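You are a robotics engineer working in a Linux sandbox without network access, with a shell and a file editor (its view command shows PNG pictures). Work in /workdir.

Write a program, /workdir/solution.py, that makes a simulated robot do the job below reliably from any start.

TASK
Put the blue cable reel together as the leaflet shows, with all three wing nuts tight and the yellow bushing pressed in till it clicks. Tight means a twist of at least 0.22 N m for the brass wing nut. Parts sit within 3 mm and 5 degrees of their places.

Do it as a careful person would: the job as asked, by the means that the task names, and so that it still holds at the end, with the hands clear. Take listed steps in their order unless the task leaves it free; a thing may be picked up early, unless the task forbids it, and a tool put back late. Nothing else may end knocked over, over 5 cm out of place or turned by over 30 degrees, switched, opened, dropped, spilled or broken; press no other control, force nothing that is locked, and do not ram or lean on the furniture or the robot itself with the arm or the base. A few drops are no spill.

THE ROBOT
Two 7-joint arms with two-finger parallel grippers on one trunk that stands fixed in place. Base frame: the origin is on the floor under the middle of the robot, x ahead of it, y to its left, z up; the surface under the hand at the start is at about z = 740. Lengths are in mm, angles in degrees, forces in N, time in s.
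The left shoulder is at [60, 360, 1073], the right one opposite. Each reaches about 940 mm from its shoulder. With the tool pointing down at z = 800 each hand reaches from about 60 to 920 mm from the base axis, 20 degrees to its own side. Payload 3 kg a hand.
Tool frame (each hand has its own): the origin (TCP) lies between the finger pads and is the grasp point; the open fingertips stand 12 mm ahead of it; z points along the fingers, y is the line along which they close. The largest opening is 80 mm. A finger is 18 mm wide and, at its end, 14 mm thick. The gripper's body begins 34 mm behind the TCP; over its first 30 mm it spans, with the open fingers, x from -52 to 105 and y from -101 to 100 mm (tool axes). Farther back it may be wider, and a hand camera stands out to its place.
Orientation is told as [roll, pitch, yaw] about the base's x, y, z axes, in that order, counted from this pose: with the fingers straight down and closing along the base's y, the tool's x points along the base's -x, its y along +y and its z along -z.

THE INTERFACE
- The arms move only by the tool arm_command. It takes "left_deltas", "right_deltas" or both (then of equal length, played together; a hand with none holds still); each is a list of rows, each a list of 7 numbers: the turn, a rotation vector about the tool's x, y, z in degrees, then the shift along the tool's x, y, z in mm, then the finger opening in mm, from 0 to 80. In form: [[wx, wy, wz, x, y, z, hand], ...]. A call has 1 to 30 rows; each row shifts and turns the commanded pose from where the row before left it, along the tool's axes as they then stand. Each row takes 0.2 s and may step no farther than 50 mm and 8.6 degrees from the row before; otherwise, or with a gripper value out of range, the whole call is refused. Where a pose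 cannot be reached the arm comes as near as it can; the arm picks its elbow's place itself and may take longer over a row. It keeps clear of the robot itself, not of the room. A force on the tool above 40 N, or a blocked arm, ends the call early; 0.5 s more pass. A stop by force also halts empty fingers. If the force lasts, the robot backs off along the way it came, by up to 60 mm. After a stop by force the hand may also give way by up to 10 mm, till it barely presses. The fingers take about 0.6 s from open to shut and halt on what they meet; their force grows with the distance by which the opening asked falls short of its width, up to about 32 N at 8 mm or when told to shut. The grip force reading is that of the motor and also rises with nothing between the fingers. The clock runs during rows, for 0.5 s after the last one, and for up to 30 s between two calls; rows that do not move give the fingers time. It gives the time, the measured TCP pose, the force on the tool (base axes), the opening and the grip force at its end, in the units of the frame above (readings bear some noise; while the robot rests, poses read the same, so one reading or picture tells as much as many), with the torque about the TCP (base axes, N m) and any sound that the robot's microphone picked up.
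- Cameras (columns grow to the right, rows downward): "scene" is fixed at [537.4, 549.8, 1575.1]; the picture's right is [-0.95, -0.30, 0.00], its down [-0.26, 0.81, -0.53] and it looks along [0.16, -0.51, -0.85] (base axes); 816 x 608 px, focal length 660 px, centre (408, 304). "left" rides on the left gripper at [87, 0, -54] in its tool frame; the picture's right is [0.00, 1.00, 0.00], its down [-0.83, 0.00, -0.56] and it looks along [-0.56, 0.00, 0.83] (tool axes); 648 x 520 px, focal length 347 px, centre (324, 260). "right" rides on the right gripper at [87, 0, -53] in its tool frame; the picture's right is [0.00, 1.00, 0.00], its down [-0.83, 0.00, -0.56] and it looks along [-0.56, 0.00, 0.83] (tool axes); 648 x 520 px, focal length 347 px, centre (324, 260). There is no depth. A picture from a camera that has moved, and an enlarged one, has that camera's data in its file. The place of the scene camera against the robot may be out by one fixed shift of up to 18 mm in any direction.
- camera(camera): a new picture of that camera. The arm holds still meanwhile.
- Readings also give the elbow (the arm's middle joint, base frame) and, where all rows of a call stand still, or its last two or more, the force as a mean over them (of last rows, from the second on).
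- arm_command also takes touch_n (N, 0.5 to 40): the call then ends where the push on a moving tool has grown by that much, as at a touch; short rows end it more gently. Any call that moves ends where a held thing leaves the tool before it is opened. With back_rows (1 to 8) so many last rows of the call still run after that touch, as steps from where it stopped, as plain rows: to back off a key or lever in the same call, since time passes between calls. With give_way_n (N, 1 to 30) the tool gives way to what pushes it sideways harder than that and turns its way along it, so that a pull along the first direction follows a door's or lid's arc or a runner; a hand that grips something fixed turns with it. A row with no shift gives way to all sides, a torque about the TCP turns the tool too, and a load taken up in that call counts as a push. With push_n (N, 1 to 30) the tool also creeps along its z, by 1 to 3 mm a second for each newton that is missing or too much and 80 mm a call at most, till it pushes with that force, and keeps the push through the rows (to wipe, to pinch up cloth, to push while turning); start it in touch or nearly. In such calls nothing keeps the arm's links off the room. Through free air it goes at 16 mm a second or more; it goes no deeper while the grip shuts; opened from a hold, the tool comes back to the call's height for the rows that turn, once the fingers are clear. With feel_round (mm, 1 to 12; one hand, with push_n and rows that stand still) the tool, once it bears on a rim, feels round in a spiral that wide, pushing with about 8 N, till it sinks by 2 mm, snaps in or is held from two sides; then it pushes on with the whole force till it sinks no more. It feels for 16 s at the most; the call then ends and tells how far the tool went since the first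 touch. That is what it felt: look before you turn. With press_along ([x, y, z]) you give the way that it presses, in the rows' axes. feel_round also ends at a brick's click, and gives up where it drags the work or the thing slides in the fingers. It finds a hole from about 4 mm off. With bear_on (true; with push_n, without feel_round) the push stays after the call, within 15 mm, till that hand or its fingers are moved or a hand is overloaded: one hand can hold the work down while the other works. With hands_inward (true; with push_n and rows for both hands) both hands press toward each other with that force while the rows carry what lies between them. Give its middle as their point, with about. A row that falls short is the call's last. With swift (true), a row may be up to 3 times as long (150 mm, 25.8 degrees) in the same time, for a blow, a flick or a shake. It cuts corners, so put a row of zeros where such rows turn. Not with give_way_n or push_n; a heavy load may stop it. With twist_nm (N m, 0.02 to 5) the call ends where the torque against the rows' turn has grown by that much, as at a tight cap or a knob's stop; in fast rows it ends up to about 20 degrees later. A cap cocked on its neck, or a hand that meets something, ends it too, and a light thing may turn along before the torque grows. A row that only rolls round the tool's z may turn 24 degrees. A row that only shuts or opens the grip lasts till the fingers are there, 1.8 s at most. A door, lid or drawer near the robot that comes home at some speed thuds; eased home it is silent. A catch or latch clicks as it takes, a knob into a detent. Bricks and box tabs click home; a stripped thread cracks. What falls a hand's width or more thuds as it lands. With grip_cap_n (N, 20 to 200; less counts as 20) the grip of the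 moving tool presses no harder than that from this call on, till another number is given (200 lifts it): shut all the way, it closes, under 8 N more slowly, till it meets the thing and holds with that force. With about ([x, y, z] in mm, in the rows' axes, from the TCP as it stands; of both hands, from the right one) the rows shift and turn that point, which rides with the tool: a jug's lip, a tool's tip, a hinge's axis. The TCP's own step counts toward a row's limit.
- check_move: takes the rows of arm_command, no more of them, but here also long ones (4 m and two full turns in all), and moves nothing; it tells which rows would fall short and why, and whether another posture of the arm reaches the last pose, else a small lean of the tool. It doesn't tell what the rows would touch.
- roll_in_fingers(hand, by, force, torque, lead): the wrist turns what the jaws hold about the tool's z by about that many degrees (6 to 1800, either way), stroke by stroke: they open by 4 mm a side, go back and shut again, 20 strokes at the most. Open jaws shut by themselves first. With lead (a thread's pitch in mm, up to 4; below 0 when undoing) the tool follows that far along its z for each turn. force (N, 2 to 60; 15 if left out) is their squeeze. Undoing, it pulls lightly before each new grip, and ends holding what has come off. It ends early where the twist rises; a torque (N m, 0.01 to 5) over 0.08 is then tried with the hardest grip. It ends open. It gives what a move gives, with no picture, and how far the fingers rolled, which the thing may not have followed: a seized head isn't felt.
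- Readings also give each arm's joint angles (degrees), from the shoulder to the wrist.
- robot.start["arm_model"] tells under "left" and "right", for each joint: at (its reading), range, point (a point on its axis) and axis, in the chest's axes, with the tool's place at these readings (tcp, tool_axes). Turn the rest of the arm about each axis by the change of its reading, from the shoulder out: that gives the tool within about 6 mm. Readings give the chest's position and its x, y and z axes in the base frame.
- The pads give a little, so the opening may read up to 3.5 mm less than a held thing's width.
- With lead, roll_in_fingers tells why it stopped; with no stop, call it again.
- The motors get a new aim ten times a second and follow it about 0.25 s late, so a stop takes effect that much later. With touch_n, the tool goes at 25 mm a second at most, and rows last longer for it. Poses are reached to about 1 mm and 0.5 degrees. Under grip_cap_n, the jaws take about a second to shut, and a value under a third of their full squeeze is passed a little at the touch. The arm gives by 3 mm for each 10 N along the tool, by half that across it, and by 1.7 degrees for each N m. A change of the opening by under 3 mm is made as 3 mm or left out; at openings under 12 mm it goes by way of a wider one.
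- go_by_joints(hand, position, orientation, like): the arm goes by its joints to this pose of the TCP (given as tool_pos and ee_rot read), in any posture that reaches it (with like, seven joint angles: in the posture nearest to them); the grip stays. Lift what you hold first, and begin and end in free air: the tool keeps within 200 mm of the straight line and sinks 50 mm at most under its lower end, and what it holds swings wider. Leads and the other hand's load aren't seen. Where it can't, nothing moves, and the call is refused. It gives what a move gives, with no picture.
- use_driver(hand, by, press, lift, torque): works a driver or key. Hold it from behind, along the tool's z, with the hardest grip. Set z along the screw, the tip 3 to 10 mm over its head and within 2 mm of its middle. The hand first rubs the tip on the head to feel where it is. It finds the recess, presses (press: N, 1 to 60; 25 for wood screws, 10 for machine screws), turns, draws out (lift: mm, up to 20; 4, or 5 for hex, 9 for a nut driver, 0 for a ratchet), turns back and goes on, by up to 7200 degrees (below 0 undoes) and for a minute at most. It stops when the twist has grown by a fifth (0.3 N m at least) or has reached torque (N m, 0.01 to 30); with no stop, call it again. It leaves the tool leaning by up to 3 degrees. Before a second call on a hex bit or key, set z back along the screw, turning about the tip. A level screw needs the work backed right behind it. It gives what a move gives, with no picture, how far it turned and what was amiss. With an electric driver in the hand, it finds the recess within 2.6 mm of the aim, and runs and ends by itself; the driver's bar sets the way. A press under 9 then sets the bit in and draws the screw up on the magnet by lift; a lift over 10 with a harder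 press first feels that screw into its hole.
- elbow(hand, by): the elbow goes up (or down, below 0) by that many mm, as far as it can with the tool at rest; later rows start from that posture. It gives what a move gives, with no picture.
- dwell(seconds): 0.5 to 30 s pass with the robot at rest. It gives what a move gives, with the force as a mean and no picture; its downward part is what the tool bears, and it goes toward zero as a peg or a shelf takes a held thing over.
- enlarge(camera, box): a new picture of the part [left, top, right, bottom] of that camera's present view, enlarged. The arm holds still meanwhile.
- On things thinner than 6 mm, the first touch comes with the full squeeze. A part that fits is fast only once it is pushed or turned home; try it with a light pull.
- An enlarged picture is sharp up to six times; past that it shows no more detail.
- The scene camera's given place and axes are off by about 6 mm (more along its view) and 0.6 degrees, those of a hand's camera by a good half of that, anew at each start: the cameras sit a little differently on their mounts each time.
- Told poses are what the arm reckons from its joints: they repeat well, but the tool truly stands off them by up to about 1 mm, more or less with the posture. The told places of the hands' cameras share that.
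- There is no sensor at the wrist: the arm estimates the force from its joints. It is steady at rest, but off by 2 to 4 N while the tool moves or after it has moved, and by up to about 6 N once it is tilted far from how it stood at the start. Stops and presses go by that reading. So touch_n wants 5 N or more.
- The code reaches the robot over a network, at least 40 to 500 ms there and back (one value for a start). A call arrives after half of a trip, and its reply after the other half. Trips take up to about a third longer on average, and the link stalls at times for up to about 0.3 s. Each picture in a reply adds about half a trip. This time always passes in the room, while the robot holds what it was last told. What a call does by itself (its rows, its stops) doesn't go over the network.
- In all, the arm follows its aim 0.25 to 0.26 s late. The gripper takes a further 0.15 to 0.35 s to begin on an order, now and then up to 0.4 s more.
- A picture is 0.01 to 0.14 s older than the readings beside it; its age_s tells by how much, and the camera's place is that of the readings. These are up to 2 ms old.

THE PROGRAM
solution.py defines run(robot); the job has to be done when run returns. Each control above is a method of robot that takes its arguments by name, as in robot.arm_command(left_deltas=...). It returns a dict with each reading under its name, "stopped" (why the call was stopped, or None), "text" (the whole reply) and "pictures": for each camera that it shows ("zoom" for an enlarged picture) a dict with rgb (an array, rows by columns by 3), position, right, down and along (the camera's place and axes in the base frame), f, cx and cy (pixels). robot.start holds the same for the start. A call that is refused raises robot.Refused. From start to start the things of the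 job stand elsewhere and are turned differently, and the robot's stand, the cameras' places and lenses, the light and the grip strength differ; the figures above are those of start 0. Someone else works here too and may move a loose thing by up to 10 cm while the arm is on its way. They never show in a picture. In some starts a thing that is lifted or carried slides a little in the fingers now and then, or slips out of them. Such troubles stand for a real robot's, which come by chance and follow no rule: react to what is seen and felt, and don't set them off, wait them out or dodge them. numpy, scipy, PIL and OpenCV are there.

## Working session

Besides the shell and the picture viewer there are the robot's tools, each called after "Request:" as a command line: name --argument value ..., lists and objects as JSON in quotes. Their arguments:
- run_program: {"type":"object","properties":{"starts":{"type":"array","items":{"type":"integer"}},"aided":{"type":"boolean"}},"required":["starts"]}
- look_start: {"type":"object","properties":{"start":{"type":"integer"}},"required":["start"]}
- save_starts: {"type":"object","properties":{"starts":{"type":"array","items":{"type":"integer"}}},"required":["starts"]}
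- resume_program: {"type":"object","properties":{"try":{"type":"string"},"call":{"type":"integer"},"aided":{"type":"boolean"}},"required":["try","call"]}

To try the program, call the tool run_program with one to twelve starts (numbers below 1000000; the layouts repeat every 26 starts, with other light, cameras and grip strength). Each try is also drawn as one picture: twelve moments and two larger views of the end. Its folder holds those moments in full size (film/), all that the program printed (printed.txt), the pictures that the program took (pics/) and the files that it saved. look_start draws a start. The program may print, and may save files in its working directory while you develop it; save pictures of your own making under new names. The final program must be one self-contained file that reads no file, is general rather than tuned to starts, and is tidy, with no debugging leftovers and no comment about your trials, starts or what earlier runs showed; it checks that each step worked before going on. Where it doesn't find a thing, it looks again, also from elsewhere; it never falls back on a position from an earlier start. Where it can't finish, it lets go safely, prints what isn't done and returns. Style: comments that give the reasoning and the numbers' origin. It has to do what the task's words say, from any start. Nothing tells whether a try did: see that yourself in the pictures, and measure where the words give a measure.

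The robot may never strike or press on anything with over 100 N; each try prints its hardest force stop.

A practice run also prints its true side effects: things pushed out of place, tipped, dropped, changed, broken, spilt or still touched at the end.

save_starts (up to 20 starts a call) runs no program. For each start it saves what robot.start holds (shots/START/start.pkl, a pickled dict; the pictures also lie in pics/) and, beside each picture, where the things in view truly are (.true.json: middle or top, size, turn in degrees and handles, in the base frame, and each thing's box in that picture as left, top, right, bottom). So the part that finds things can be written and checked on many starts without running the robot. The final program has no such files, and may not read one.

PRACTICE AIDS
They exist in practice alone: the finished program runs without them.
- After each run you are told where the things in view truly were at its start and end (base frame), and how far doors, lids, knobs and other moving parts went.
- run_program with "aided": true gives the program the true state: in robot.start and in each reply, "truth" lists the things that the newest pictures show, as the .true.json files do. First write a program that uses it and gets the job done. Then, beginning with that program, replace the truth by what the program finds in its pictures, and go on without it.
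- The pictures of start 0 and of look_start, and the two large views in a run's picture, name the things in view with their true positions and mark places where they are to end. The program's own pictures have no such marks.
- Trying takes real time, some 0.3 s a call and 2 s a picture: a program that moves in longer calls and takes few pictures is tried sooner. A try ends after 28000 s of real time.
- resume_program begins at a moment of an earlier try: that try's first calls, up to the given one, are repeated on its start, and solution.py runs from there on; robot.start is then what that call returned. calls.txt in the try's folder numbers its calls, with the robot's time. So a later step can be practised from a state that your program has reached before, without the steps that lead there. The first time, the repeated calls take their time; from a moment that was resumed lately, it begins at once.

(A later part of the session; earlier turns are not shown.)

```bash
cd /workdir && wc -l src/*.py && cat mk.sh && cat src/a_geometry.py src/b_parts.py
```

```text
  102 src/a_geometry.py
  289 src/b_parts.py
  387 src/c_vision.py
  219 src/d_arm.py
  807 src/e_job.py
 1804 total
#!/bin/bash
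cd /workdir; if [ "$1" = final ]; then cat src/[a-e]*.py > solution.py; else cat src/[a-e]*.py dev/wrap.py $2 > solution.py; fi; python3 -m py_compile solution.py && wc -l solution.py
"""Puts the blue cable reel together in the leaflet's order: axle tube, three staves, the other
three staves, upper flange, three wing nuts, bushing.

Parts are found with the hand cameras, by fitting models of their edges to the pictures. Each one
is looked at just before it is gripped and again in the fingers, is set down by touch, and is
checked in its place. Lengths are in mm, angles in degrees, forces in N and torques in N m. Poses
are 4 x 4 matrices in the base frame.
"""
import collections
import contextlib
import functools
import itertools
import re

import cv2
import numpy as np
from numpy.linalg import inv, norm
from scipy.ndimage import binary_erosion, gaussian_filter1d, maximum_filter
from scipy.spatial.transform import Rotation

TABLE = 740.0                               # height of the work surface, as the task gives it
DOWN = np.diag([-1.0, 1.0, -1.0, 1.0])      # the tool at orientation [0, 0, 0]
FINGERTIP = 13.3                            # ahead of the TCP, measured by touching the table


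class Stuck(Exception):
    """A step could not be done, retries included."""


class Astray(Exception):
    """A thing is not where it was taken to be, on the table or in the fingers."""

    def __init__(self, thing):
        super().__init__(f"the {thing.part.name} goes astray")
        self.thing = thing


# ---------------------------------------------------------------- poses

def nudge(x=0.0, y=0.0, z=0.0, rx=0.0, ry=0.0, rz=0.0):
    """The pose made of a shift and a rotation vector."""
    pose = np.eye(4)
    pose[:3, :3] = cv2.Rodrigues(np.radians([rx, ry, rz], dtype=float))[0]
    pose[:3, 3] = x, y, z
    return pose


def upright(place, z, yaw=0.0):
    return nudge(place[0], place[1], z, rz=yaw)


def at_height(pose, z):
    return nudge(z=z - pose[2, 3]) @ pose


def apply(pose, points):
    return points @ pose[:3, :3].T + pose[:3, 3]


def unit(angle):
    """Level unit vectors at these headings."""
    angle = np.radians(angle)
    return np.stack([np.cos(angle), np.sin(angle), 0 * angle], -1)


def heading(vector):
    return np.degrees(np.arctan2(vector[1], vector[0]))


def wrap(angle, period=360.0):
    return (angle + period / 2) % period - period / 2


def turn_of(pose):
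    return Rotation.from_matrix(pose[:3, :3]).as_rotvec(degrees=True)


def tilt(pose):
    """Angle between a pose's z and the vertical, whichever way it points."""
    return np.degrees(np.arccos(min(abs(pose[2, 2]), 1.0)))


def apart(a, b):
    """Level distance between two poses."""
    return norm(a[:2, 3] - b[:2, 3])


def distinct(poses, distance):
    """The poses, less those that lie within the distance of an earlier one."""
    kept = []
    for pose in poses:
        if all(apart(pose, other) > distance for other in kept):
            kept.append(pose)
    return kept


def grid(span, step, axes=np.eye(3)[:2]):
    """Shifts on a square grid along two axes."""
    ticks = np.arange(-(span // step), span // step + 1) * step
    return np.array(list(itertools.product(ticks, ticks))) @ axes


# ---------------------------------------------------------------- the parts' shapes
# Sizes were measured in close pictures of the parts. Each part's frame has its origin in the
# middle of its foot and z up. An edge is an array with one row for each sample: point, tangent,
# outward direction, and the mix of red, green, blue and warmth that is higher inside than outside.

BLUE = np.array([-1.0, 0.0, 1.0, 0.0])
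YELLOW = np.array([0.0, 0.0, 0.0, 1.0])     # brass and the bushing are warmer than wood, also in shade
PALE = np.array([0.0, 0.0, 1.0, 0.0])       # bare steel has more blue than wood or the flanges
LIGHT = np.array([0.5, 0.5, 0.5, 0.0])
ANY = np.zeros(4)                           # for edges whose contrast depends on the background
UP = np.array([0.0, 0.0, 1.0])


def edge(points, tangents, outward, tint):
    columns = np.broadcast_arrays(np.reshape(points, (-1, 3)), tangents, outward)
    return np.hstack([*columns, np.tile(tint, (len(columns[0]), 1))])


def arc(radius, z, angles, tint, centre=0.0):
    return edge(centre + radius * unit(angles) + z * UP, unit(angles + 90), unit(angles), tint)


def line(start, end, count, outward, tint):
    start, end = np.asarray(start, float), np.asarray(end, float)
    points = start + np.outer((np.arange(count) + 0.5) / count, end - start)
    return edge(points, (end - start) / norm(end - start), outward, tint)


def around(count):
    return np.arange(count) * 360.0 / count


def facing(eye, radius, count, centre=0.0):
    """Headings round an upright cylinder: those that face the eye, and the others."""
    angles = around(count)
    near = unit(angles) @ (eye - centre) > radius
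    return angles[near], angles[~near]


def flanks(eye, radius, low, high, count, tint, centre=0.0):
    """The two outlines of an upright cylinder as the eye sees it."""
    offset = (eye - centre)[:2]
    spread = np.degrees(np.arccos(radius / max(norm(offset), radius)))
    sides = unit(heading(offset) + np.array([-spread, spread]))
    return np.vstack([line(centre + radius * side + low * UP, centre + radius * side + high * UP,
                           count, side, tint) for side in sides])


def in_ring(points, inner, outer, low, high, centre=(0.0, 0.0)):
    radius = np.hypot(points[..., 0] - centre[0], points[..., 1] - centre[1])
    return (radius >= inner) & (radius < outer) & (points[..., 2] > low) & (points[..., 2] < high)


class Rod:
    """A tie rod of the lower flange. Its last 15 mm are bright thread with a tapered tip."""
    name, radius, height, symmetry = "tie rod", 3.0, 122.0, 0

    @staticmethod
    def edges(eye, centre=np.zeros(3)):
        towards = heading(eye - centre)
        return np.vstack([flanks(eye, 3, 112, 119, 6, PALE, centre),
                          arc(2, 122, towards + np.linspace(130, 230, 6), PALE, centre)])

    @staticmethod
    def solid(points):
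        return in_ring(points, 0, 3, 0, 120)


class LowerFlange:
    """Its x points at one of the three rods; the six staves' slots lie 30 degrees off the rods."""
    name, radius, height, symmetry = "lower flange", 120.0, 122.0, 120
    crown = np.vstack([arc(120, 10, around(180), BLUE), arc(75.7, 10, around(60), -PALE)])
    rods = 54 * unit(around(3))

    @classmethod
    def edges(cls, eye):
        # The groove is dark. Its outer wall's chamfer is lit only where it faces the eye.
        angles = around(60) + 3
        steepness = (unit(angles) @ eye - 76) / eye[2]
        return np.vstack([
            arc(120, 8.2, facing(eye, 120, 72)[1], BLUE),
            arc(75.7, 14, angles[steepness < -0.25], -PALE),
            arc(77.3, 16.7, angles[steepness > 0], -PALE),
            arc(65.7, 16.7, heading(eye) + np.linspace(75, 285, 30), PALE),
            arc(7.6, 30, around(12), -BLUE),                                # the spigot's dark end
            *[Rod.edges(eye, rod) for rod in cls.rods],
            *[arc(3, 107.3, heading(eye - rod) + np.linspace(-30, 30, 3), PALE, rod) for rod in cls.rods]])

    @classmethod
    def solid(cls, points):
        rods = np.any([Rod.solid(points - rod) for rod in cls.rods], 0)
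        walls = in_ring(points, 61, 65, 0, 16) | in_ring(points, 78, 82, 0, 16)
        return rods | walls | in_ring(points, 0, 120, 0, 8) | in_ring(points, 0, 12, 0, 28)


class UpperFlange:
    """Its x points at one of the three holes."""
    name, radius, height, symmetry = "upper flange", 120.0, 31.0, 120
    crown = arc(120, 15, around(180), BLUE)

    @staticmethod
    def edges(eye):
        return np.vstack([
            arc(120, 16.5, facing(eye, 120, 90)[1], BLUE),
            arc(17, 31, around(30), -PALE),                                 # the collar's bore
            arc(22.6, 31, heading(eye) + np.linspace(-55, 55, 12), PALE),
            *[arc(4, 15, around(12), -PALE, rod) for rod in LowerFlange.rods]])

    @staticmethod
    def solid(points):
        return in_ring(points, 17, 120, 8, 15) | in_ring(points, 17, 22.6, 0, 31) | in_ring(points, 64, 80, 0, 9)


class ClosedReel(UpperFlange):
    """The upper flange in its place, where the rods' bright tips fill its holes."""

    @staticmethod
    def edges(eye):
        return np.vstack([UpperFlange.edges(eye)[:-36],
                          *[Rod.edges(eye, rod - 96 * UP) for rod in LowerFlange.rods]])


class Tube:
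    name, radius, height, symmetry = "axle tube", 16.0, 91.0, 0
    crown = np.vstack([arc(16, 91, around(30), PALE), arc(13, 91, around(30), -PALE)])

    @classmethod
    def edges(cls, eye):
        return np.vstack([cls.crown, flanks(eye, 16, 10, 85, 12, ANY),
                          arc(16, 0, heading(eye) + np.linspace(-60, 60, 12), ANY)])

    @staticmethod
    def solid(points):
        return in_ring(points, 13, 16, 0, 91)


class Stave:
    """A sector of the barrel. Its origin is in the middle of the wall and its x points outward."""
    name, radius, height, symmetry = "stave", 36.0, 95.0, 360
    axis = np.array([-71.5, 0.0, 0.0])
    inner, outer, half = 68.0, 75.0, 28.25
    crown = np.vstack([arc(outer, 95, np.linspace(-27, 27, 20), LIGHT, axis),
                       arc(inner, 95, np.linspace(-27, 27, 20), -LIGHT, axis)])

    @classmethod
    def edges(cls, eye):
        angles = np.linspace(-26, 26, 18)
        found = [arc(radius, z, angles[::step], ANY, cls.axis)
                 for radius in (cls.inner, cls.outer) for z, step in ((95, 1), (0, 2))]
        for sign in (-1, 1):
            along = unit(sign * (cls.half + 90))
            a, b = (cls.axis + radius * unit(sign * cls.half) for radius in (cls.inner, cls.outer))
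            found += [line(a + z * UP, b + z * UP, count, along, ANY) for z, count in ((0, 5), (95, 9))]
            found += [line(corner + 5 * UP, corner + 95 * UP, 12, along, ANY) for corner in (a, b)]
        back = flanks(eye, cls.outer, 5, 95, 12, ANY, cls.axis)
        return np.vstack([*found, back[back[:, 6] > np.cos(np.radians(cls.half))]])

    @classmethod
    def solid(cls, points):
        points = points - cls.axis
        return (in_ring(points, cls.inner, cls.outer, 0, 95)
                & (abs(points[..., 1]) < points[..., 0] * np.tan(np.radians(cls.half))))


class Nut:
    """Its x runs along the wings."""
    name, radius, height, symmetry = "wing nut", 17.0, 19.0, 180
    on_side = 119.0     # its tilt when it rests on the hub's rim and the wings' tips
    crown = np.vstack([arc(7.5, 8, around(20), YELLOW), arc(3.35, 8, around(12), -LIGHT)])
    wing = np.array([(7.5, 2.0), (11.8, 2.5), (16.9, 10.7), (17.1, 15.5), (16.1, 18.6), (10.0, 18.4),
                     (5.7, 8.0)])           # outline of a wing: distance from the axis, height

    @classmethod
    def edges(cls, eye):
        near, far = facing(eye, 7.5, 24)
        found = [arc(3.35, 8.1, around(14), -LIGHT), arc(7.5, 0, near, YELLOW), arc(7.5, 8.1, far, YELLOW),
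                 flanks(eye, 7.5, 1, 7, 3, YELLOW)]
        for end, side in itertools.product((-1, 1), repeat=2):
            corners = np.array([(end * x, side * 1.7, z) for x, z in cls.wing[1:]])
            for a, b in zip(corners, corners[1:]):
                outward = end * np.cross([0, 1, 0], b - a) / norm(b - a)
                # An edge is part of the outline where just one of its two faces is seen.
                rim_seen, face_seen = outward @ (eye - a) > 0, side * (eye - a)[1] > 0
                if rim_seen != face_seen:
                    found.append(line(a, b, int(norm(b - a) / 2) + 1,
                                      [0, side, 0] if rim_seen else outward, YELLOW))
        return np.vstack(found)

    @staticmethod
    def solid(points):
        x, y, z = np.moveaxis(abs(points), -1, 0)
        wings = (y < 1.7) & (x < 17) & (x > 2.5 + 0.41 * z) & (z > 1.6 * x - 16.4) & (z < 18.5)
        return wings & (points[..., 2] > 2) | in_ring(points, 3.35, 7.5, 0, 8.1)


class Bushing:
    name, radius, height, symmetry = "bushing", 21.0, 22.0, 0
    crown = np.vstack([arc(20.5, 21, around(40), YELLOW), arc(9, 21, around(20), -LIGHT)])

    @staticmethod
    def edges(eye):
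        return np.vstack([arc(9, 22, around(24), -LIGHT), arc(20, 22, facing(eye, 20, 40)[1], YELLOW),
                          arc(15.6, 0, heading(eye) + np.linspace(-45, 45, 10), YELLOW),
                          flanks(eye, 21, 13, 20, 4, YELLOW)])

    @staticmethod
    def solid(points):
        return in_ring(points, 9, 15.6, 0, 22) | in_ring(points, 9, 21, 11.7, 21)


class Comb:
    """The stand that the staves come in; only ever an obstacle. Its x is the staves' x."""
    name, radius, height = "comb", 138.0, 24.0
    steps = (63, 0), (-63, 0), (0, 104), (0, -104)      # from a stave to its neighbours

    @staticmethod
    def solid(points):
        x, y, z = points[..., 0], abs(points[..., 1]), points[..., 2]
        # Each stave stands between a short post and a long bar.
        posts = (abs(wrap(x + 8.5, 63)) < 4) & (abs(y - 52) < 8) | (abs(wrap(x - 10.5, 63)) < 4) & (abs(y - 52) < 25)
        return (abs(x) < 96) & (y < 101) & (z > 0) & (z < np.where(posts, 24, 8))


def end_for_end(part):
    """The turn after which a stave or the tube is the same as before."""
    return nudge(z=part.height, rx=180)


@functools.lru_cache(None)
def cloud(part):
    """Points that fill a part, close enough together to catch a rod; shuffled, so that any slice is a fair sample."""
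    across, up = np.arange(-part.radius, part.radius + 1, 3.0), np.arange(part.height - 0.3, 0, -2.0)
    points = np.stack(np.meshgrid(across, across, up), -1).reshape(-1, 3)
    return np.random.default_rng(0).permutation(points[part.solid(points)])


@functools.lru_cache(None)
def skin(part):
    """Points just under a part's surface, and their spacing."""
    step = max(part.radius, part.height) / 90
    across, up = np.arange(-part.radius - step, part.radius + 2 * step, step), np.arange(-step / 2, part.height + step, step)
    points = np.stack(np.meshgrid(across, across, up), -1)
    inside = part.solid(points)
    return points[inside & ~binary_erosion(inside)], step


def outline(part, eye, count=60):
    """The edge round a part as the eye sees it, from whichever side."""
    points, step = skin(part)
    towards = eye - UP * part.height / 2
    axes = Rotation.align_vectors(towards, UP)[0].as_matrix()
    seen = (points - eye) @ axes
    cells = np.round(seen[:, :2] / seen[:, 2:] * -norm(towards) / (1.5 * step)).astype(int)
    cells -= cells.min(0) - 2
    owner = np.full(cells.max(0)[::-1] + 3, -1)
    owner[cells[:, 1], cells[:, 0]] = np.arange(len(points))
    border = max(cv2.findContours(np.uint8(owner >= 0), cv2.RETR_EXTERNAL, cv2.CHAIN_APPROX_NONE)[0], key=len)[:, 0]
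    picks = np.arange(count) * len(border) // count
    tangents = (np.roll(border, 4, 0) - np.roll(border, -4, 0))[picks] @ axes[:, :2].T
    tangents /= norm(tangents, axis=1, keepdims=True) + 1e-9
    outward = np.cross(tangents, axes[:, 2])
    return edge(points[owner[border[picks, 1], border[picks, 0]]] + step * outward, tangents, outward,
                YELLOW if part in (Nut, Bushing) else ANY)


def under_hand(opening, depth=35):
    """Points of the tool's frame on the fingers and in the body, up to that far behind the TCP."""
    layers = -np.arange(34, depth, 22)
    body = [*itertools.product(np.linspace(-32, 32, 7), np.linspace(-101, 101, 18), layers),
            *itertools.product(np.linspace(-52, 105, 14), np.linspace(-30, 30, 6), layers)]
    finger = (0, FINGERTIP), (7, FINGERTIP), (14, FINGERTIP), (22, -10), (30, -18), (38, -26)
    return np.array([*body, *[(x, side * (opening / 2 + y), z) for x in (-9, 0, 9) for side in (-1, 1) for y, z in finger]])


def in_hand(points, opening, margin=0.0):
    """Which points of the tool's frame lie in the fingers, their slanting links or the body.

    Within the bounds that the task gives, the body is seen to be a cross: a slab along y and the
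    camera's bracket along x. The wrist behind it is taken to fill the bounds.
    """
    x, z = points[..., 0], points[..., 2]
    y = abs(points[..., 1]) - opening / 2
    fingers = ((abs(x) < 9 + margin) & (z < FINGERTIP + min(margin, 1)) & (y > -margin)
               & (y < 14 + margin + np.maximum(-z - 2, 0)) & (y > -z - 18 - margin))
    body = ((x > -52 - margin) & (x < 105 + margin) & (abs(points[..., 1]) < 101 + margin)
            & ((abs(x) < 32 + margin) | (abs(points[..., 1]) < 30 + margin) | (z < -100)))
    return np.where(z < -34 + margin, body, fingers)
```

```bash
cd /workdir && cat src/c_vision.py
```

```text
# ---------------------------------------------------------------- seeing

class View:
    """One picture of a hand camera, with the hand's state when it was taken."""

    def __init__(self, picture, arm):
        self.arm, self.tool, self.opening = arm, arm.pose, arm.width
        # The camera's told place strays from the tool's by up to 1.5 mm, so it is reckoned from the tool's.
        self.told = nudge(*apply(arm.pose, arm.lens))
        axes = np.transpose([picture["right"], picture["down"], picture["along"]])
        self.told[:3, :3] = Rotation.from_matrix(axes).as_matrix()
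        self.focal = picture["f"]
        self.centre = np.array([picture["cx"], picture["cy"]]) - 0.5
        rgb = np.asarray(picture["rgb"], np.float32)
        # Warmth is red against blue whatever the brightness, on about the scale of the other three.
        self.rgb = np.dstack([rgb, 150 * (rgb[..., 0] - rgb[..., 2]) / (rgb[..., 0] + rgb[..., 2] + 16)])
        self.slopes = {}

    @property
    def pose(self):
        return self.told @ self.arm.mount

    def pixels(self, points):
        """Where points of the camera's frame appear."""
        return points[..., :2] / np.maximum(points[..., 2:], 1.0) * self.focal + self.centre

    def on_plane(self, pixels, z):
        rays = np.append((pixels - self.centre) / self.focal, np.ones((len(pixels), 1)), 1) @ self.pose[:3, :3].T
        return self.pose[:3, 3] + rays * (z - self.pose[2, 3]) / np.minimum(rays[:, 2:], -1e-3)

    def project(self, to_camera, edges):
        """Pixels of edge samples, and the edges' outward normals in the picture."""
        at, ahead, outside = (self.pixels(apply(to_camera, edges[:, :3] + 0.1 * step))
                              for step in (0, edges[:, 3:6], edges[:, 6:9]))
        normals = (ahead - at) @ [[0, 1], [-1, 0]]
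        normals *= np.where(np.sum(normals * (outside - at), 1, keepdims=True) < 0, -1, 1)
        return at, normals / (norm(normals, axis=1, keepdims=True) + 1e-9)

    def inside(self, pixels, border):
        return np.all((pixels > border) & (pixels < np.array(self.rgb.shape[1::-1]) - 1 - border), -1)

    def visible_edges(self, part, pose, others=()):
        """The part's edge samples that neither it, the fingers nor the other parts hide."""
        eye = apply(inv(pose), self.pose[:3, 3])
        # Only the stave's own model holds from all sides.
        edges = part.edges(eye) if pose[2, 2] > 0.9 or part is Stave else outline(part, eye)
        edges = edges[self.inside(self.pixels(apply(inv(self.pose) @ pose, edges[:, :3])), 4)]
        if not len(edges):
            return edges
        sight = eye - edges[:, :3]
        length = norm(sight, axis=1)[:, None]
        # Lines of sight are sampled up to 45 mm short of the lens, where the hand's own body begins.
        steps = np.minimum(np.r_[1.5:12:1.5, 12:length.max():4], length - 45) / length
        rays = edges[:, None, :3] + sight[:, None] * steps[..., None]
        hidden = part.solid(rays)
        in_tool = apply(inv(self.tool) @ pose, rays)
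        # The pads end 5 mm behind the TCP and are 10 mm thick; the camera sees through the gap behind them.
        gap = (in_tool[..., 2] < -6) & (abs(in_tool[..., 1]) < self.opening / 2 + 9)
        hidden |= in_hand(in_tool, self.opening, 1.0) & (in_tool[..., 2] > -33) & ~gap
        for other, other_pose in others:
            hidden |= other.solid(apply(inv(other_pose) @ pose, rays))
        return edges[~hidden.any(1)]

    def sample(self, image, pixels):
        pixels = pixels.astype(np.float32)
        return cv2.remap(image, pixels[..., 0], pixels[..., 1], cv2.INTER_LINEAR, borderMode=cv2.BORDER_REPLICATE)

    def slope(self, blur):
        """Colour gradients along columns and rows, per pixel."""
        if blur not in self.slopes:
            smooth = cv2.GaussianBlur(self.rgb, (0, 0), blur)
            self.slopes[blur] = np.gradient(smooth, axis=(1, 0))
        return self.slopes[blur]

    def match(self, to_camera, edges, reach):
        """For each sample the best edge within reach (pixels): its place, normal and strength."""
        at, normals = self.project(to_camera, edges)
        steps = np.arange(-reach - 2.5, reach + 2.6, 0.5)
        across = at[:, None] + normals[:, None] * steps[:, None]
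        along = (normals @ [[0, 1], [-1, 0]])[:, None]
        profile = np.mean([self.sample(self.rgb, across + k * along) for k in (-2, -1, 0, 1, 2)], 0)
        strength = contrast(2 * gaussian_filter1d(profile, 1.6, axis=1, order=1), edges[:, None, 9:])[:, 4:-4]
        before, middle, after = strength[:, :-2], strength[:, 1:-1], strength[:, 2:]
        peaks = np.where((middle >= before) & (middle > after), np.maximum(middle, 0), 0)
        best = np.arange(len(at)), np.argmax(np.sqrt(peaks) / (1 + (steps[5:-5] / reach) ** 2), 1)
        a, b, c = before[best], middle[best], after[best]
        offset = steps[5:-5][best[1]] + np.clip(0.25 * (a - c) / np.minimum(a - 2 * b + c, -1e-6), -0.5, 0.5)
        return at + normals * offset[:, None], normals, peaks[best]


FAINT = 1.5     # grey levels per pixel: about the steepest slope that grain and wood figure make


def contrast(slopes, tints):
    """How well outward colour slopes suit the edges' tints."""
    return np.where(tints.any(-1), -np.sum(slopes * tints, -1), norm(slopes[..., :3], axis=-1))


def search(part, view, seeds, shifts, others=()):
    """Of all seed poses moved by all shifts, the one whose edges lie best on the picture's."""
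    camera = inv(view.pose)
    best, best_score = seeds[0], -np.inf
    # The blur is matched to the grid's pitch, so that no edge falls between two tries.
    pitch = norm(shifts[1] - shifts[0]) * view.focal / norm((camera @ seeds[0])[:3, 3] + camera[:3, :3] @ UP * part.height / 2)
    blur = float(np.clip(round(pitch) / 2, 1, 5))
    by_column, by_row = view.slope(blur)
    for seed in seeds:
        edges = view.visible_edges(part, seed, others)
        if len(edges) < 8:
            continue
        normals = view.project(camera @ seed, edges)[1]
        pixels = view.pixels(apply(camera @ seed, edges[:, :3]) + (shifts @ camera[:3, :3].T)[:, None])
        slopes = view.sample(by_column, pixels) * normals[:, :1] + view.sample(by_row, pixels) * normals[:, 1:]
        along = (view.sample(by_column, pixels) * normals[:, 1:] - view.sample(by_row, pixels) * normals[:, :1])[..., :3]
        strength = contrast(slopes, edges[:, 9:]) - np.where(edges[:, 9:].any(1), 0, norm(along, axis=-1))
        scores = np.mean(strength / (abs(strength) + norm(along, axis=-1) + 4 * FAINT / blur), 1)
        if scores.max() > best_score:
            best, best_score = nudge(*shifts[scores.argmax()]) @ seed, scores.max()
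    return best


def solve(views, edge_sets, to_camera, sigma):
    """Robust least squares: the parameters that lay the edges on the pictures.

    to_camera(parameters, i) is the part's pose in the camera of view i, and sigma tells how far
    each parameter may be from zero. Also returns the share of samples that met an edge.
    """
    sigma = np.maximum(sigma, 1e-3)
    values = np.zeros(len(sigma))
    used = [i for i, edges in enumerate(edge_sets) if len(edges)]
    if sum(map(len, edge_sets)) < 8:
        return values, 0.0
    for reach in (14, 10, 8, 6, 4, 3, 2, 2) if views[0].arm.doubt > 1 else (6, 4, 3, 2, 2):
        matches = {i: views[i].match(to_camera(values, i), edge_sets[i], reach) for i in used}
        strength = np.concatenate([matches[i][2] for i in used])

        def misses(trial):
            return np.concatenate([np.sum((views[i].pixels(apply(to_camera(trial, i), edge_sets[i][:, :3]))
                                           - matches[i][0]) * matches[i][1], 1) for i in used])

        start = misses(values)
        jacobian = np.transpose([(misses(values + 0.01 * axis) - start) / 0.01 for axis in np.eye(len(sigma))])
        step = np.zeros(len(sigma))
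        for _ in range(8):
            weights = strength / (strength + 2 * FAINT) / (1 + ((start + jacobian @ step) * 3 / reach) ** 2) ** 2
            step = -np.linalg.solve(jacobian.T @ (jacobian * weights[:, None]) + np.diag(sigma ** -2.0),
                                    jacobian.T @ (weights * start) + values / sigma ** 2)
        values = values + step
    return values, np.mean((abs(misses(values)) < 1.2) & (strength > 2 * FAINT))


def fit(part, view, pose, sigma, others=(), frame=None):
    """Refines a pose. sigma: its freedom along and about the axes of frame (the part's own if none)."""
    frame = pose if frame is None else frame
    camera, local = inv(view.pose) @ frame, inv(frame) @ pose
    values, share = solve([view], [view.visible_edges(part, pose, others)],
                          lambda trial, _: camera @ nudge(*trial) @ local, sigma)
    return frame @ nudge(*values) @ local, share


def calibrate(views, pose):
    """Finds the error of the camera's mount from views of the lower flange from several sides.

    The task gives that error as about 3 mm and 0.3 degrees, and the arm's own as up to 1 mm.
    """
    arm = views[0].arm
    sigma = [5, 5, 10] + [4.5, 4.5, 4.5, 0.4, 0.4, 0.4] + [0.2, 0.2, 0.2] * len(views)
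    cameras = [inv(view.told) for view in views]

    def to_camera(values, i):
        return (inv(arm.mount @ nudge(*values[3:9])) @ cameras[i] @ nudge(*values[9 + 3 * i:12 + 3 * i])
                @ pose @ nudge(*values[:2], rz=values[2]))

    edge_sets = [view.visible_edges(LowerFlange, pose) for view in views]
    values, share = solve(views, edge_sets, to_camera, sigma)
    arm.mount, arm.doubt = arm.mount @ nudge(*values[3:9]), 0.3
    return pose @ nudge(*values[:2], rz=values[2]), share


REGION = np.array([(450, -560), (980, 560)])    # the part of the table that the hands can reach
SIGHT = 325.0       # level distance beyond which a nut's wings are less than 3 pixels thick


def plan_view(view, z):
    """The picture laid on a level plane, in cells of 1 mm: their places and colours, and which are seen."""
    xs, ys = np.meshgrid(*(np.arange(*ends, dtype=float) for ends in REGION.T), indexing="ij")
    plane = np.stack([xs, ys, np.full_like(xs, z)], -1)
    pixels = view.pixels(apply(inv(view.pose), plane))
    return plane, view.sample(view.rgb, pixels), view.inside(pixels, 3)


def summits(scores, size, least, count):
    """The cells of the highest peaks that are more than size apart."""
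    peaks = np.argwhere((scores == maximum_filter(scores, size)) & (scores > least))
    return sorted(map(tuple, peaks), key=lambda cell: -scores[cell])[:count]


def scan(part, view, floor, count):
    """The likeliest places of an upright part: its crown is slid over a plan view at its height."""
    plane, plan, seen = plan_view(view, floor + part.crown[0, 2])
    plan = cv2.GaussianBlur(plan, (0, 0), 1.2)
    tints = np.unique(part.crown[:, 9:], axis=0)
    fields = [np.array(np.gradient(plan @ tint), np.float32) for tint in tints]
    fields = [-field / (norm(field, axis=0) + 4 * FAINT) * seen for field in fields]
    half = int(part.radius) + 2
    best, best_yaw = np.full(seen.shape, -np.inf), np.zeros(seen.shape)
    for yaw in around(45) if part is Stave else [0]:
        scores = []
        for field, tint in zip(fields, tints):
            samples = part.crown[(part.crown[:, 9:] == tint).all(1)]
            cells = np.round(apply(nudge(rz=yaw), samples[:, :3])[:, :2]).astype(int) + half
            kernel = np.zeros((2 * half + 1, 2 * half + 1, 3), np.float32)
            np.add.at(kernel, tuple(cells.T), apply(nudge(rz=yaw), samples[:, 6:9]) / len(samples))
            scores.append(sum(cv2.filter2D(field[k], -1, kernel[..., k], borderType=cv2.BORDER_CONSTANT) for k in (0, 1)))
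        # Each of the crown's edges has to be there: one strong edge alone is easily found elsewhere.
        score = np.min(scores, 0)
        best_yaw[score > best] = yaw
        best = np.maximum(best, score)
    return [upright(plane[cell], floor, best_yaw[cell]) for cell in summits(best, half, 0.08, count)]


def yellow_spots(part, view, floor, count):
    """The likeliest places of a nut or the bushing, in any attitude: small patches warmer than the table."""
    plane, plan, seen = plan_view(view, floor + 0.7 * part.height)
    warmth = plan[..., 3] * seen * (norm(plane[..., :2] - view.pose[:2, 3], axis=2) < SIGHT)
    # Brass may glare almost white on top, so that only its slopes are warm; the blur joins them up.
    excess = np.clip(warmth - np.median(warmth[warmth > 10]) - 10, 0, 40)
    near, far = (cv2.GaussianBlur(excess, (0, 0), blur * part.radius) for blur in (0.3, 0.9))
    spots = []
    # On this scale brass measures 5 to 18, and the staves' shade mostly less than 4.
    for cell in summits(near - far, int(2 * part.radius), 4, count):
        weights = excess * (norm(plane - plane[cell], axis=2) < 1.4 * part.radius)
        spots.append(upright(np.average(plane, (0, 1), weights[..., None] * np.ones(3)), floor))
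    return spots


def locate(part, view, guess, span, spread=180, others=()):
    """Finds a standing part within span of a guess and spread of its yaw: its pose and fit."""
    spread, step, doubt = min(spread, part.symmetry / 2), 8 if part is Nut else 3, view.arm.doubt
    seeds = [guess @ nudge(rz=yaw) for yaw in np.arange(-(spread // step), spread // step + 1) * step]
    sigma = 5, 5, doubt, doubt / 10, doubt / 10, 10 if part.symmetry else 0
    pose, share = max((fit(part, view, start, sigma, others) for start in
                       (guess, search(part, view, seeds, grid(span, max(span / 12, 0.8)), others))),
                      key=lambda result: result[1])
    return upright(pose[:3, 3], guess[2, 3], heading(pose[:3, 0])), share


def locate_held(part, view, pose):
    """Finds a part in the fingers, where it may have slid by 10 mm or swung by 16 degrees: its pose and fit."""
    tool, spin = view.tool, 2 if part.symmetry else 0
    kept = fit(part, view, pose, (0.5, 0.3, 0.5, 0.3, 0.7, spin), frame=tool)
    seeds = [tool @ nudge(ry=swing) @ inv(tool) @ pose for swing in range(-16, 17, 2)]
    rough = search(part, view, seeds, grid(10, 1, tool[:3, [0, 2]].T))
    # A shift along the line of sight shows least, so the fit is started at several depths.
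    sight = (tool - view.pose)[:3, 3] / norm((tool - view.pose)[:3, 3])
    slid = max((fit(part, view, start, (3, 0.7, 3, 0.7, 3, spin), frame=tool)
                for start in (kept[0], *[nudge(*depth * sight) @ rough for depth in (0, -3, 3, -6, 6)])), key=lambda result: result[1])
    # Of a nut so little shows that only a much better fit counts as a slide.
    return slid if slid[1] > kept[1] + (0.25 if part is Nut else 0.06) else kept


# ---------------------------------------------------------------- finding a part that has fallen

@functools.lru_cache(None)
def outlines(part):
    """The part's outline from all round, for eyes 12 degrees apart in elevation and heading."""
    return np.array([[outline(part, UP * part.height / 2 + 300 * (np.cos(rise) * direction + np.sin(rise) * UP), 36)[:, :6]
                      for direction in unit(around(30))] for rise in np.radians(np.arange(-84, 85, 12))], np.float32)


def grain(view, part, known, blur):
    """Which way the picture's edges run, as the cosine and sine of twice their normal's angle.

    Unlike gradients, these can be blurred without the two sides of a thin line cancelling. Other
    parts of the same kind are blanked out.
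    """
    by_column, by_row = (slope[..., 3:] if part in (Nut, Bushing) else slope[..., :3] for slope in view.slope(1.0))
    field = np.dstack([np.sum(by_column ** 2 - by_row ** 2, -1), np.sum(2 * by_column * by_row, -1)])
    field /= np.sum(by_column ** 2 + by_row ** 2, -1, keepdims=True) + (3 * FAINT) ** 2
    for pose in known:
        pixels = view.pixels(apply(inv(view.pose) @ pose, outline(part, apply(inv(pose), view.pose[:3, 3]))[:, :3]))
        cv2.polylines(field, [np.int32(np.clip(pixels, -1e4, 1e4))], True, (0, 0), 7)
    return cv2.GaussianBlur(field, (0, 0), blur) * np.hypot(1, blur / 1.5)


def rate(part, poses, views, fields):
    """For each of many poses, how well the part's outline lies on the edges of the pictures."""
    total = 0
    for view, field in zip(views, fields):
        to_camera = np.float32(inv(view.pose) @ poses)
        eye = -np.einsum("nij,ni->nj", to_camera[:, :3, :3], to_camera[:, :3, 3]) - UP * part.height / 2
        rise = np.degrees(np.arcsin(eye[:, 2] / norm(eye, axis=1)))
        edges = outlines(part)[np.clip(rise / 12 + 7.5, 0, 14).astype(int), np.round(heading(eye.T) / 12).astype(int)]
        turned = edges.reshape(len(poses), -1, 3) @ to_camera[:, :3, :3].transpose(0, 2, 1)
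        points, tangents = turned[:, ::2] + to_camera[:, None, :3, 3], turned[:, 1::2]
        pixels = view.pixels(points)
        u, v = (tangents[..., k] * points[..., 2] - tangents[..., 2] * points[..., k] for k in (0, 1))
        found = view.sample(field, pixels) * view.inside(pixels, 1)[..., None]
        total += np.minimum((found[..., 0] * (v * v - u * u) - found[..., 1] * 2 * u * v) / (u * u + v * v + 1e-6), 0.8).mean(1)
    return total


def hunt(part, views, places, spread, known):
    """The likeliest poses of a part that rests, in any attitude, within spread of one of the places.

    Many poses are drawn at random; the better ones are shaken and kept where that improves them,
    on ever sharper pictures.
    """
    random, middle, count = np.random.default_rng(len(views)), nudge(z=part.height / 2), 30000
    hull = cloud(part)[:300] - middle[:3, 3]

    def turns(vectors):
        poses = np.tile(np.eye(4), (len(vectors), 1, 1))
        poses[:, :3, :3] = Rotation.from_rotvec(vectors, degrees=True).as_matrix()
        return poses

    def draw():
        # Most stand or lie nearly flat, on their front or back; the others are turned anyhow.
        poses = turns(random.uniform(0, 360, (count, 1)) * UP) @ turns(
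            random.choice([0, 90, 90, -90, -90, 180], (count, 1)) * (0, 1, 0) + random.normal(size=(count, 3)) * random.choice([5, 12, 50], (count, 1)))
        poses[:, :3, 3] = places[random.integers(len(places), size=count)] + random.uniform(-spread, spread, (count, 3)) * (1, 1, 0)
        poses[:, 2, 3] -= (poses[:, 2, :3] @ hull.T).min(1)
        return poses @ inv(middle)

    fields = [grain(view, part, known, 6) for view in views]
    batches = [draw() for _ in range(1 + int(len(places) * spread ** 2 / 2500))]
    poses, scores = np.vstack(batches), np.concatenate([rate(part, batch, views, fields) for batch in batches])
    for blur, keep in ((6, 6000), (5, 2500), (3.5, 1200), (2.5, 500), (1.5, 250)):
        poses = poses[np.argsort(-scores)[:keep]]
        fields = [grain(view, part, known, blur) for view in views]
        scores = rate(part, poses, views, fields)
        for _ in range(40 - 5 * int(blur)):
            size = blur * random.uniform(0.1, 1, (keep, 1))
            shakes = turns(random.normal(size=(keep, 3)) * size * 110 / (part.radius + part.height))
            shakes[:, :3, 3] = random.normal(size=(keep, 3)) * size * 0.7
            trials = poses @ middle @ shakes @ inv(middle)
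            trial_scores = rate(part, trials, views, fields)
            poses[trial_scores > scores] = trials[trial_scores > scores]
            scores = np.maximum(scores, trial_scores)
    best = []
    for pose in poses[np.argsort(-scores)]:
        if len(best) < 5 and not any(alike(part, pose, other) for other in best):
            best.append(pose)
    return best


def alike(part, a, b):
    """Whether two poses of a part fill about the same room."""
    step = nudge(z=-part.height / 2) @ inv(a) @ b @ nudge(z=part.height / 2)
    along = abs(step[2, 2]) if part in (Stave, Tube) else step[2, 2]
    across = {Stave: step[0, 0], Nut: abs(step[0, 0])}.get(part, 1)
    return norm(step[:3, 3]) < 8 and min(along, across) > 0.93


def settled(part, pose):
    """The plainest way to tell a fitted pose: top end up, and quite upright if nearly so."""
    if part in (Stave, Tube) and pose[2, 2] < 0:
        pose = pose @ end_for_end(part)
    if not part.symmetry:
        pose = pose @ nudge(rz=heading(pose[2, :2]))        # y level
    pose = nudge(z=max(TABLE - apply(pose, skin(part)[0])[:, 2].min(), 0)) @ pose
    floors = TABLE + np.array([0, 8, 111])                  # table; comb or lower flange; closed reel
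    floor = floors[np.argmin(abs(floors - pose[2, 3]))]
    # A small part's tilt is seen less well, and it cannot rest a little askew on a plain floor.
    if pose[2, 2] > np.cos(np.radians(12 if part.height < 25 else 1.5)) and abs(floor - pose[2, 3]) < 3:
        return upright(apply(pose, UP * part.height / 2), floor, heading(pose[:3, 0]))
    if part is Nut and pose[2, 2] < -0.2 and abs(pose[2, 0]) < 0.2:
        lying = nudge(rz=heading(pose[:3, 0])) @ nudge(rx=np.copysign(Nut.on_side, pose[2, 1]))
        low = apply(pose, skin(part)[0])[:, 2].min()
        floor = floors[np.argmin(abs(floors - low))]
        if abs(floor - low) < 3 and lying[:3, 2] @ pose[:3, 2] > 0.97:
            middle = apply(pose, UP * part.height / 2) - apply(lying, UP * part.height / 2)
            return nudge(*middle[:2], floor - apply(lying, skin(part)[0])[:, 2].min()) @ lying
    return pose


def fit_all(part, views, pose, others):
    """Refines a pose in all six ways from several pictures. Returns it and the share of edges met."""
    middle = nudge(z=part.height / 2)
    for _ in range(2):
        cameras = [inv(view.pose) @ pose @ middle for view in views]
        values, share = solve(views, [view.visible_edges(part, pose, others) for view in views],
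                              lambda trial, i: cameras[i] @ nudge(*trial) @ inv(middle), [3, 3, 3, 5, 5, 5 if part.symmetry else 0])
        pose = pose @ middle @ nudge(*values) @ inv(middle)
    return pose, share
```

```bash
cd /workdir && cat src/d_arm.py
```

```text
# ---------------------------------------------------------------- moving

CRUISE = 930.0      # TCP height at which the empty hand clears the finished reel by 40 mm
REACH = 800.0       # level reach from a shoulder with the fingers down, from the task's figures


def hand_pose(place, yaw, lean=np.zeros(3)):
    """The tool pointing down at a yaw, then leaned by a level rotation vector. The camera looks along the yaw."""
    return nudge(*place, *lean) @ nudge(rz=yaw) @ DOWN


def yaw_and_lean(tool):
    """The inverse of hand_pose."""
    axis = np.cross(UP, -tool[:3, 2])
    lean = axis / (norm(axis) + 1e-12) * tilt(tool)
    return heading((nudge(0, 0, 0, *-lean) @ tool @ DOWN)[:3, 0]), lean


def is_clear(tool, opening, obstacles, margin=4.0):
    """Whether the hand, and the room behind it, is clear of the table and the obstacles."""
    return (apply(tool, under_hand(opening))[:, 2].min() > TABLE + 0.9
            and not any(in_hand(apply(inv(tool) @ pose, cloud(part)), opening, margin).any()
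                        for part, pose in obstacles if apart(pose, tool) < part.radius + 220))


def fell_short(reply):
    return reply["stopped"] or "out of reach" in reply["text"]


class Relief:
    """The height of the tallest obstacle within a margin of each place, on a 2 mm grid."""

    def __init__(self, obstacles, margin=6):
        self.heights = np.full(np.diff(REGION, axis=0)[0] // 2, TABLE, np.float32)
        for part, pose in obstacles:
            points = apply(pose, cloud(part))
            np.maximum.at(self.heights, self.cells(points), points[:, 2])
        self.heights = cv2.dilate(self.heights, cv2.getStructuringElement(cv2.MORPH_ELLIPSE, (margin + 1, margin + 1)))

    def cells(self, points):
        return tuple(np.clip((points[..., k] - REGION[0, k]) / 2, 0, size - 1).astype(int)
                     for k, size in enumerate(self.heights.shape))

    def lift(self, points):
        """How far these points have to be raised to pass over everything."""
        return (self.heights[self.cells(points)] - points[..., 2]).max()


class Arm:
    def __init__(self, robot, side):
        self.robot, self.side = robot, side
        self.outward = 1 if side == "left" else -1
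        self.shoulder = nudge(60, 360 * self.outward, 1073)
        self.mount = np.eye(4)              # the camera's true place against its told one
        self.doubt = 4.0                    # how far that may be out, until it is calibrated
        self.grip = 80.0
        self.thing = self.hold = None       # what is in the fingers, and how it was taken
        self.held = None                    # its pose in the tool's frame
        self.note(robot.start)
        self.aim = self.pose                # where the next row starts from
        self.lens = apply(inv(self.pose), np.array(robot.start["pictures"][side]["position"]))

    def note(self, reply):
        self.pose = nudge(*reply[self.side + "_tool_pos"])
        self.pose[:3, :3] = Rotation.from_euler("xyz", reply[self.side + "_ee_rot"], degrees=True).as_matrix()
        self.pose = self.pose @ DOWN
        self.width = reply[self.side + "_grip_width"]
        self.squeeze = reply[self.side + "_grasp_force"]
        self.twist = reply[self.side + "_ft_torque"][2]

    def wrist(self, tool):
        """The last joint's angle from the middle of its range: it follows the yaw less the arm's bearing."""
        bearing = heading(tool[:3, 3] - self.shoulder[:3, 3])
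        return wrap(yaw_and_lean(tool)[0] - bearing + 45 * self.outward)

    def stretch(self, tool):
        """How far a pose is beyond reach: the wrist lies 210 mm behind the TCP and 88 mm to any side."""
        x, y, z = apply(inv(tool), self.shoulder[:3, 3])
        return np.hypot(np.hypot(x, y) - 88, z + 210) - (REACH - 86)

    def path(self, start, goal, step=45.0, turn=8.0, count=None):
        """Poses on a straight line, turning the way round that avoids the wrist's stop."""
        (yaw, lean), (goal_yaw, goal_lean) = yaw_and_lean(start), yaw_and_lean(goal)
        swing = self.wrist(goal) - self.wrist(start)
        swing += wrap(goal_yaw - yaw - swing)
        shift = goal[:3, 3] - start[:3, 3]
        count = count or int(max(norm(shift) / step, np.hypot(swing, norm(goal_lean - lean)) / turn) - 1e-6) + 1
        return [hand_pose(start[:3, 3] + shift * part, yaw + swing * part, lean + (goal_lean - lean) * part)
                for part in np.arange(1, count + 1) / count]

    def through(self, goals, step, turn):
        return [pose for start, goal in zip([self.aim, *goals], goals) for pose in self.path(start, goal, step, turn)]

    def rows(self, poses):
        steps = [inv(a) @ b for a, b in zip([self.aim] + poses, poses)]
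        return [[*np.round([*turn_of(step), *step[:3, 3]], 4).tolist(), float(self.grip)] for step in steps]

    def command(self, rows, **options):
        """Plays rows; the reply's text covers all the calls that this takes."""
        text = ""
        for first in range(0, len(rows), 30):
            reply = self.robot.arm_command(**{self.side + "_deltas": rows[first:first + 30]}, **options)
            self.note(reply)
            text += reply["text"]
            if fell_short(reply):
                break
        return {**reply, "text": text}

    def move(self, *goals, grip=None, step=45.0, turn=8.0, rest=0, **options):
        """Straight moves through the goals, followed by rest rows. Returns the robot's reply."""
        goals = goals or [self.aim]
        goal = goals[-1]
        self.grip = self.grip if grip is None else grip
        way = inv(self.aim) @ goal
        reply = self.command(self.rows(self.through(goals, step, turn) + [goal] * rest), **options)
        miss = inv(goal) @ self.pose
        if fell_short(reply) or "push_n" in options:
            self.aim = self.pose
        elif norm(way[:3, 3]) > 3 or norm(turn_of(way)) > 3:
            # Part of the miss is lasting, more so after a long way; the next move makes up for that part.
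            self.aim = goal @ nudge(*miss[:3, 3] * (0.8 if norm(way[:3, 3]) > 60 else 0.35), *0.3 * turn_of(miss))
        else:
            self.aim = goal
        if self.thing:
            self.thing.pose = self.pose @ self.held
            if self.width < 1.5 or "left the tool" in reply["text"]:
                lost, self.thing = self.thing, None
                raise Astray(lost)
        return reply

    def go(self, *goals, **options):
        """A move through free air, which has to arrive."""
        reply = self.move(*goals, **options)
        miss = inv(goals[-1]) @ self.pose
        # After a push of 10 N the robot's own aim lies 7 mm from ours, which one move does not make up.
        if norm(miss[:3, 3]) > (6 if fell_short(reply) else 14) or norm(turn_of(miss)) > 4:
            raise Stuck(f"the {self.side} hand did not get to {goals[-1][:3, 3].round()}: {reply['stopped'] or 'out of reach'}")

    def rise(self, z=CRUISE):
        if self.pose[2, 3] < z - 3:
            self.go(at_height(self.aim, z))

    def travel(self, goal, grip=None):
        """Up, across and down, so that the hand passes over everything on the table."""
        # A leaning hand's body hangs lower than its fingers, and so may what it holds.
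        z = CRUISE + 1.5 * max(tilt(goal), tilt(self.aim), 20) - 30 + 45 * bool(self.thing)
        self.rise(z)
        self.go(at_height(goal, max(z, goal[2, 3])), grip=grip, rest=1)
        if goal[2, 3] < z:
            self.go(goal, rest=1)

    def carry(self, goal, obstacles):
        """Takes what is held to a pose, round tall things rather than over them, and no higher than need be."""
        # The upper flange sags and sways on its collar, so it is given a wider berth.
        aside, above = (24, 20) if self.thing.part is UpperFlange else (6, 9)
        start, end, relief = self.aim, goal @ inv(self.held), Relief(obstacles, aside)
        load = apply(self.held, cloud(self.thing.part)[:800])
        # A leaning hand also has to get its wrist past things.
        hand = under_hand(self.width, 260 if max(tilt(start), tilt(end)) > 18 else 35)
        shapes = np.array([np.vstack([load, hand]) @ pose[:3, :3].T for pose in [start] + self.path(start, end, count=24)])
        lowest = TABLE - shapes[:, :len(load), 2].min()

        def height(a, b, shapes):
            return relief.lift(np.linspace([*a[:2, 3], 0], [*b[:2, 3], 0], len(shapes))[:, None] + shapes) + above

        def detours(pose, shape):
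            # Only over the strip of the table that the job is known to stand on.
            xs = 600, 800, start[0, 3], end[0, 3]
            vias = [nudge(*length * unit(angle + heading(pose[:3, 0]))) @ pose
                    for length in (45, 100, 160, 220) for angle in around(12)]
            return [(via, height(pose, via, np.array([shape] * 16))) for via in [pose] + vias
                    if min(xs) <= via[0, 3] <= max(xs) and self.stretch(via) <= max(self.stretch(pose), -15)]

        def route(out, back, middle):
            """The corners of three level legs, and their cost: length, weighted by height."""
            heights = np.maximum.accumulate([start[2, 3], out[1], middle, max(back[1], end[2, 3])])
            corners = [at_height(pose, z) for pose, z in zip((start, out[0], out[0], back[0], back[0], end), heights[1:].repeat(2))]
            points = np.array([pose[:3, 3] for pose in (start, *corners, end)])
            return norm(np.diff(points, axis=0), axis=1) @ (points[1:, 2] / 2 + points[:-1, 2] / 2 - lowest + 20), corners

        best, least = None, np.inf
        pairs = itertools.product(detours(start, shapes[0]), detours(end, shapes[-1]))
        for bound, out, back in sorted(((route(*pair, 0)[0], *pair) for pair in pairs), key=lambda item: item[0]):
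            if bound >= least:
                break
            cost, corners = route(out, back, height(out[0], back[0], shapes))
            if cost < least:
                best, least = corners, cost
        # Each rise ends with a row at rest, or the arm would cut the corner.
        self.go(*[best[k] for k in (0, 0, 1, 2, 2, 3, 4, 4, 5)], step=20, turn=7)

    def press(self, depth):
        """Aims that much further down, whatever is in the way."""
        goal = nudge(z=-depth) @ self.aim
        reply = self.command(self.rows([goal, goal]))
        self.aim = self.pose if reply["stopped"] else goal
        return reply

    def reaches(self, *goals):
        """Whether the hand can go through these poses in turn, clear of the robot itself."""
        rows = self.rows(self.through(goals, 400, 75))[:30]
        return "fall short" not in self.robot.check_move(**{self.side + "_deltas": rows})["text"]

        self.thing = None
        self.move(grip=opening, rest=2)

    def look(self):
        return View(self.robot.camera(camera=self.side)["pictures"][self.side], self)

    def within_reach(self, tool, slack=30):
        """The pose, drawn in towards the shoulder if need be."""
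        offset = (tool - self.shoulder)[:2, 3]
        return nudge(*offset * min((REACH - slack) / norm(offset) - 1, 0)) @ tool

    def park(self):
        self.travel(hand_pose((480, 400 * self.outward, 1000), 0))
```

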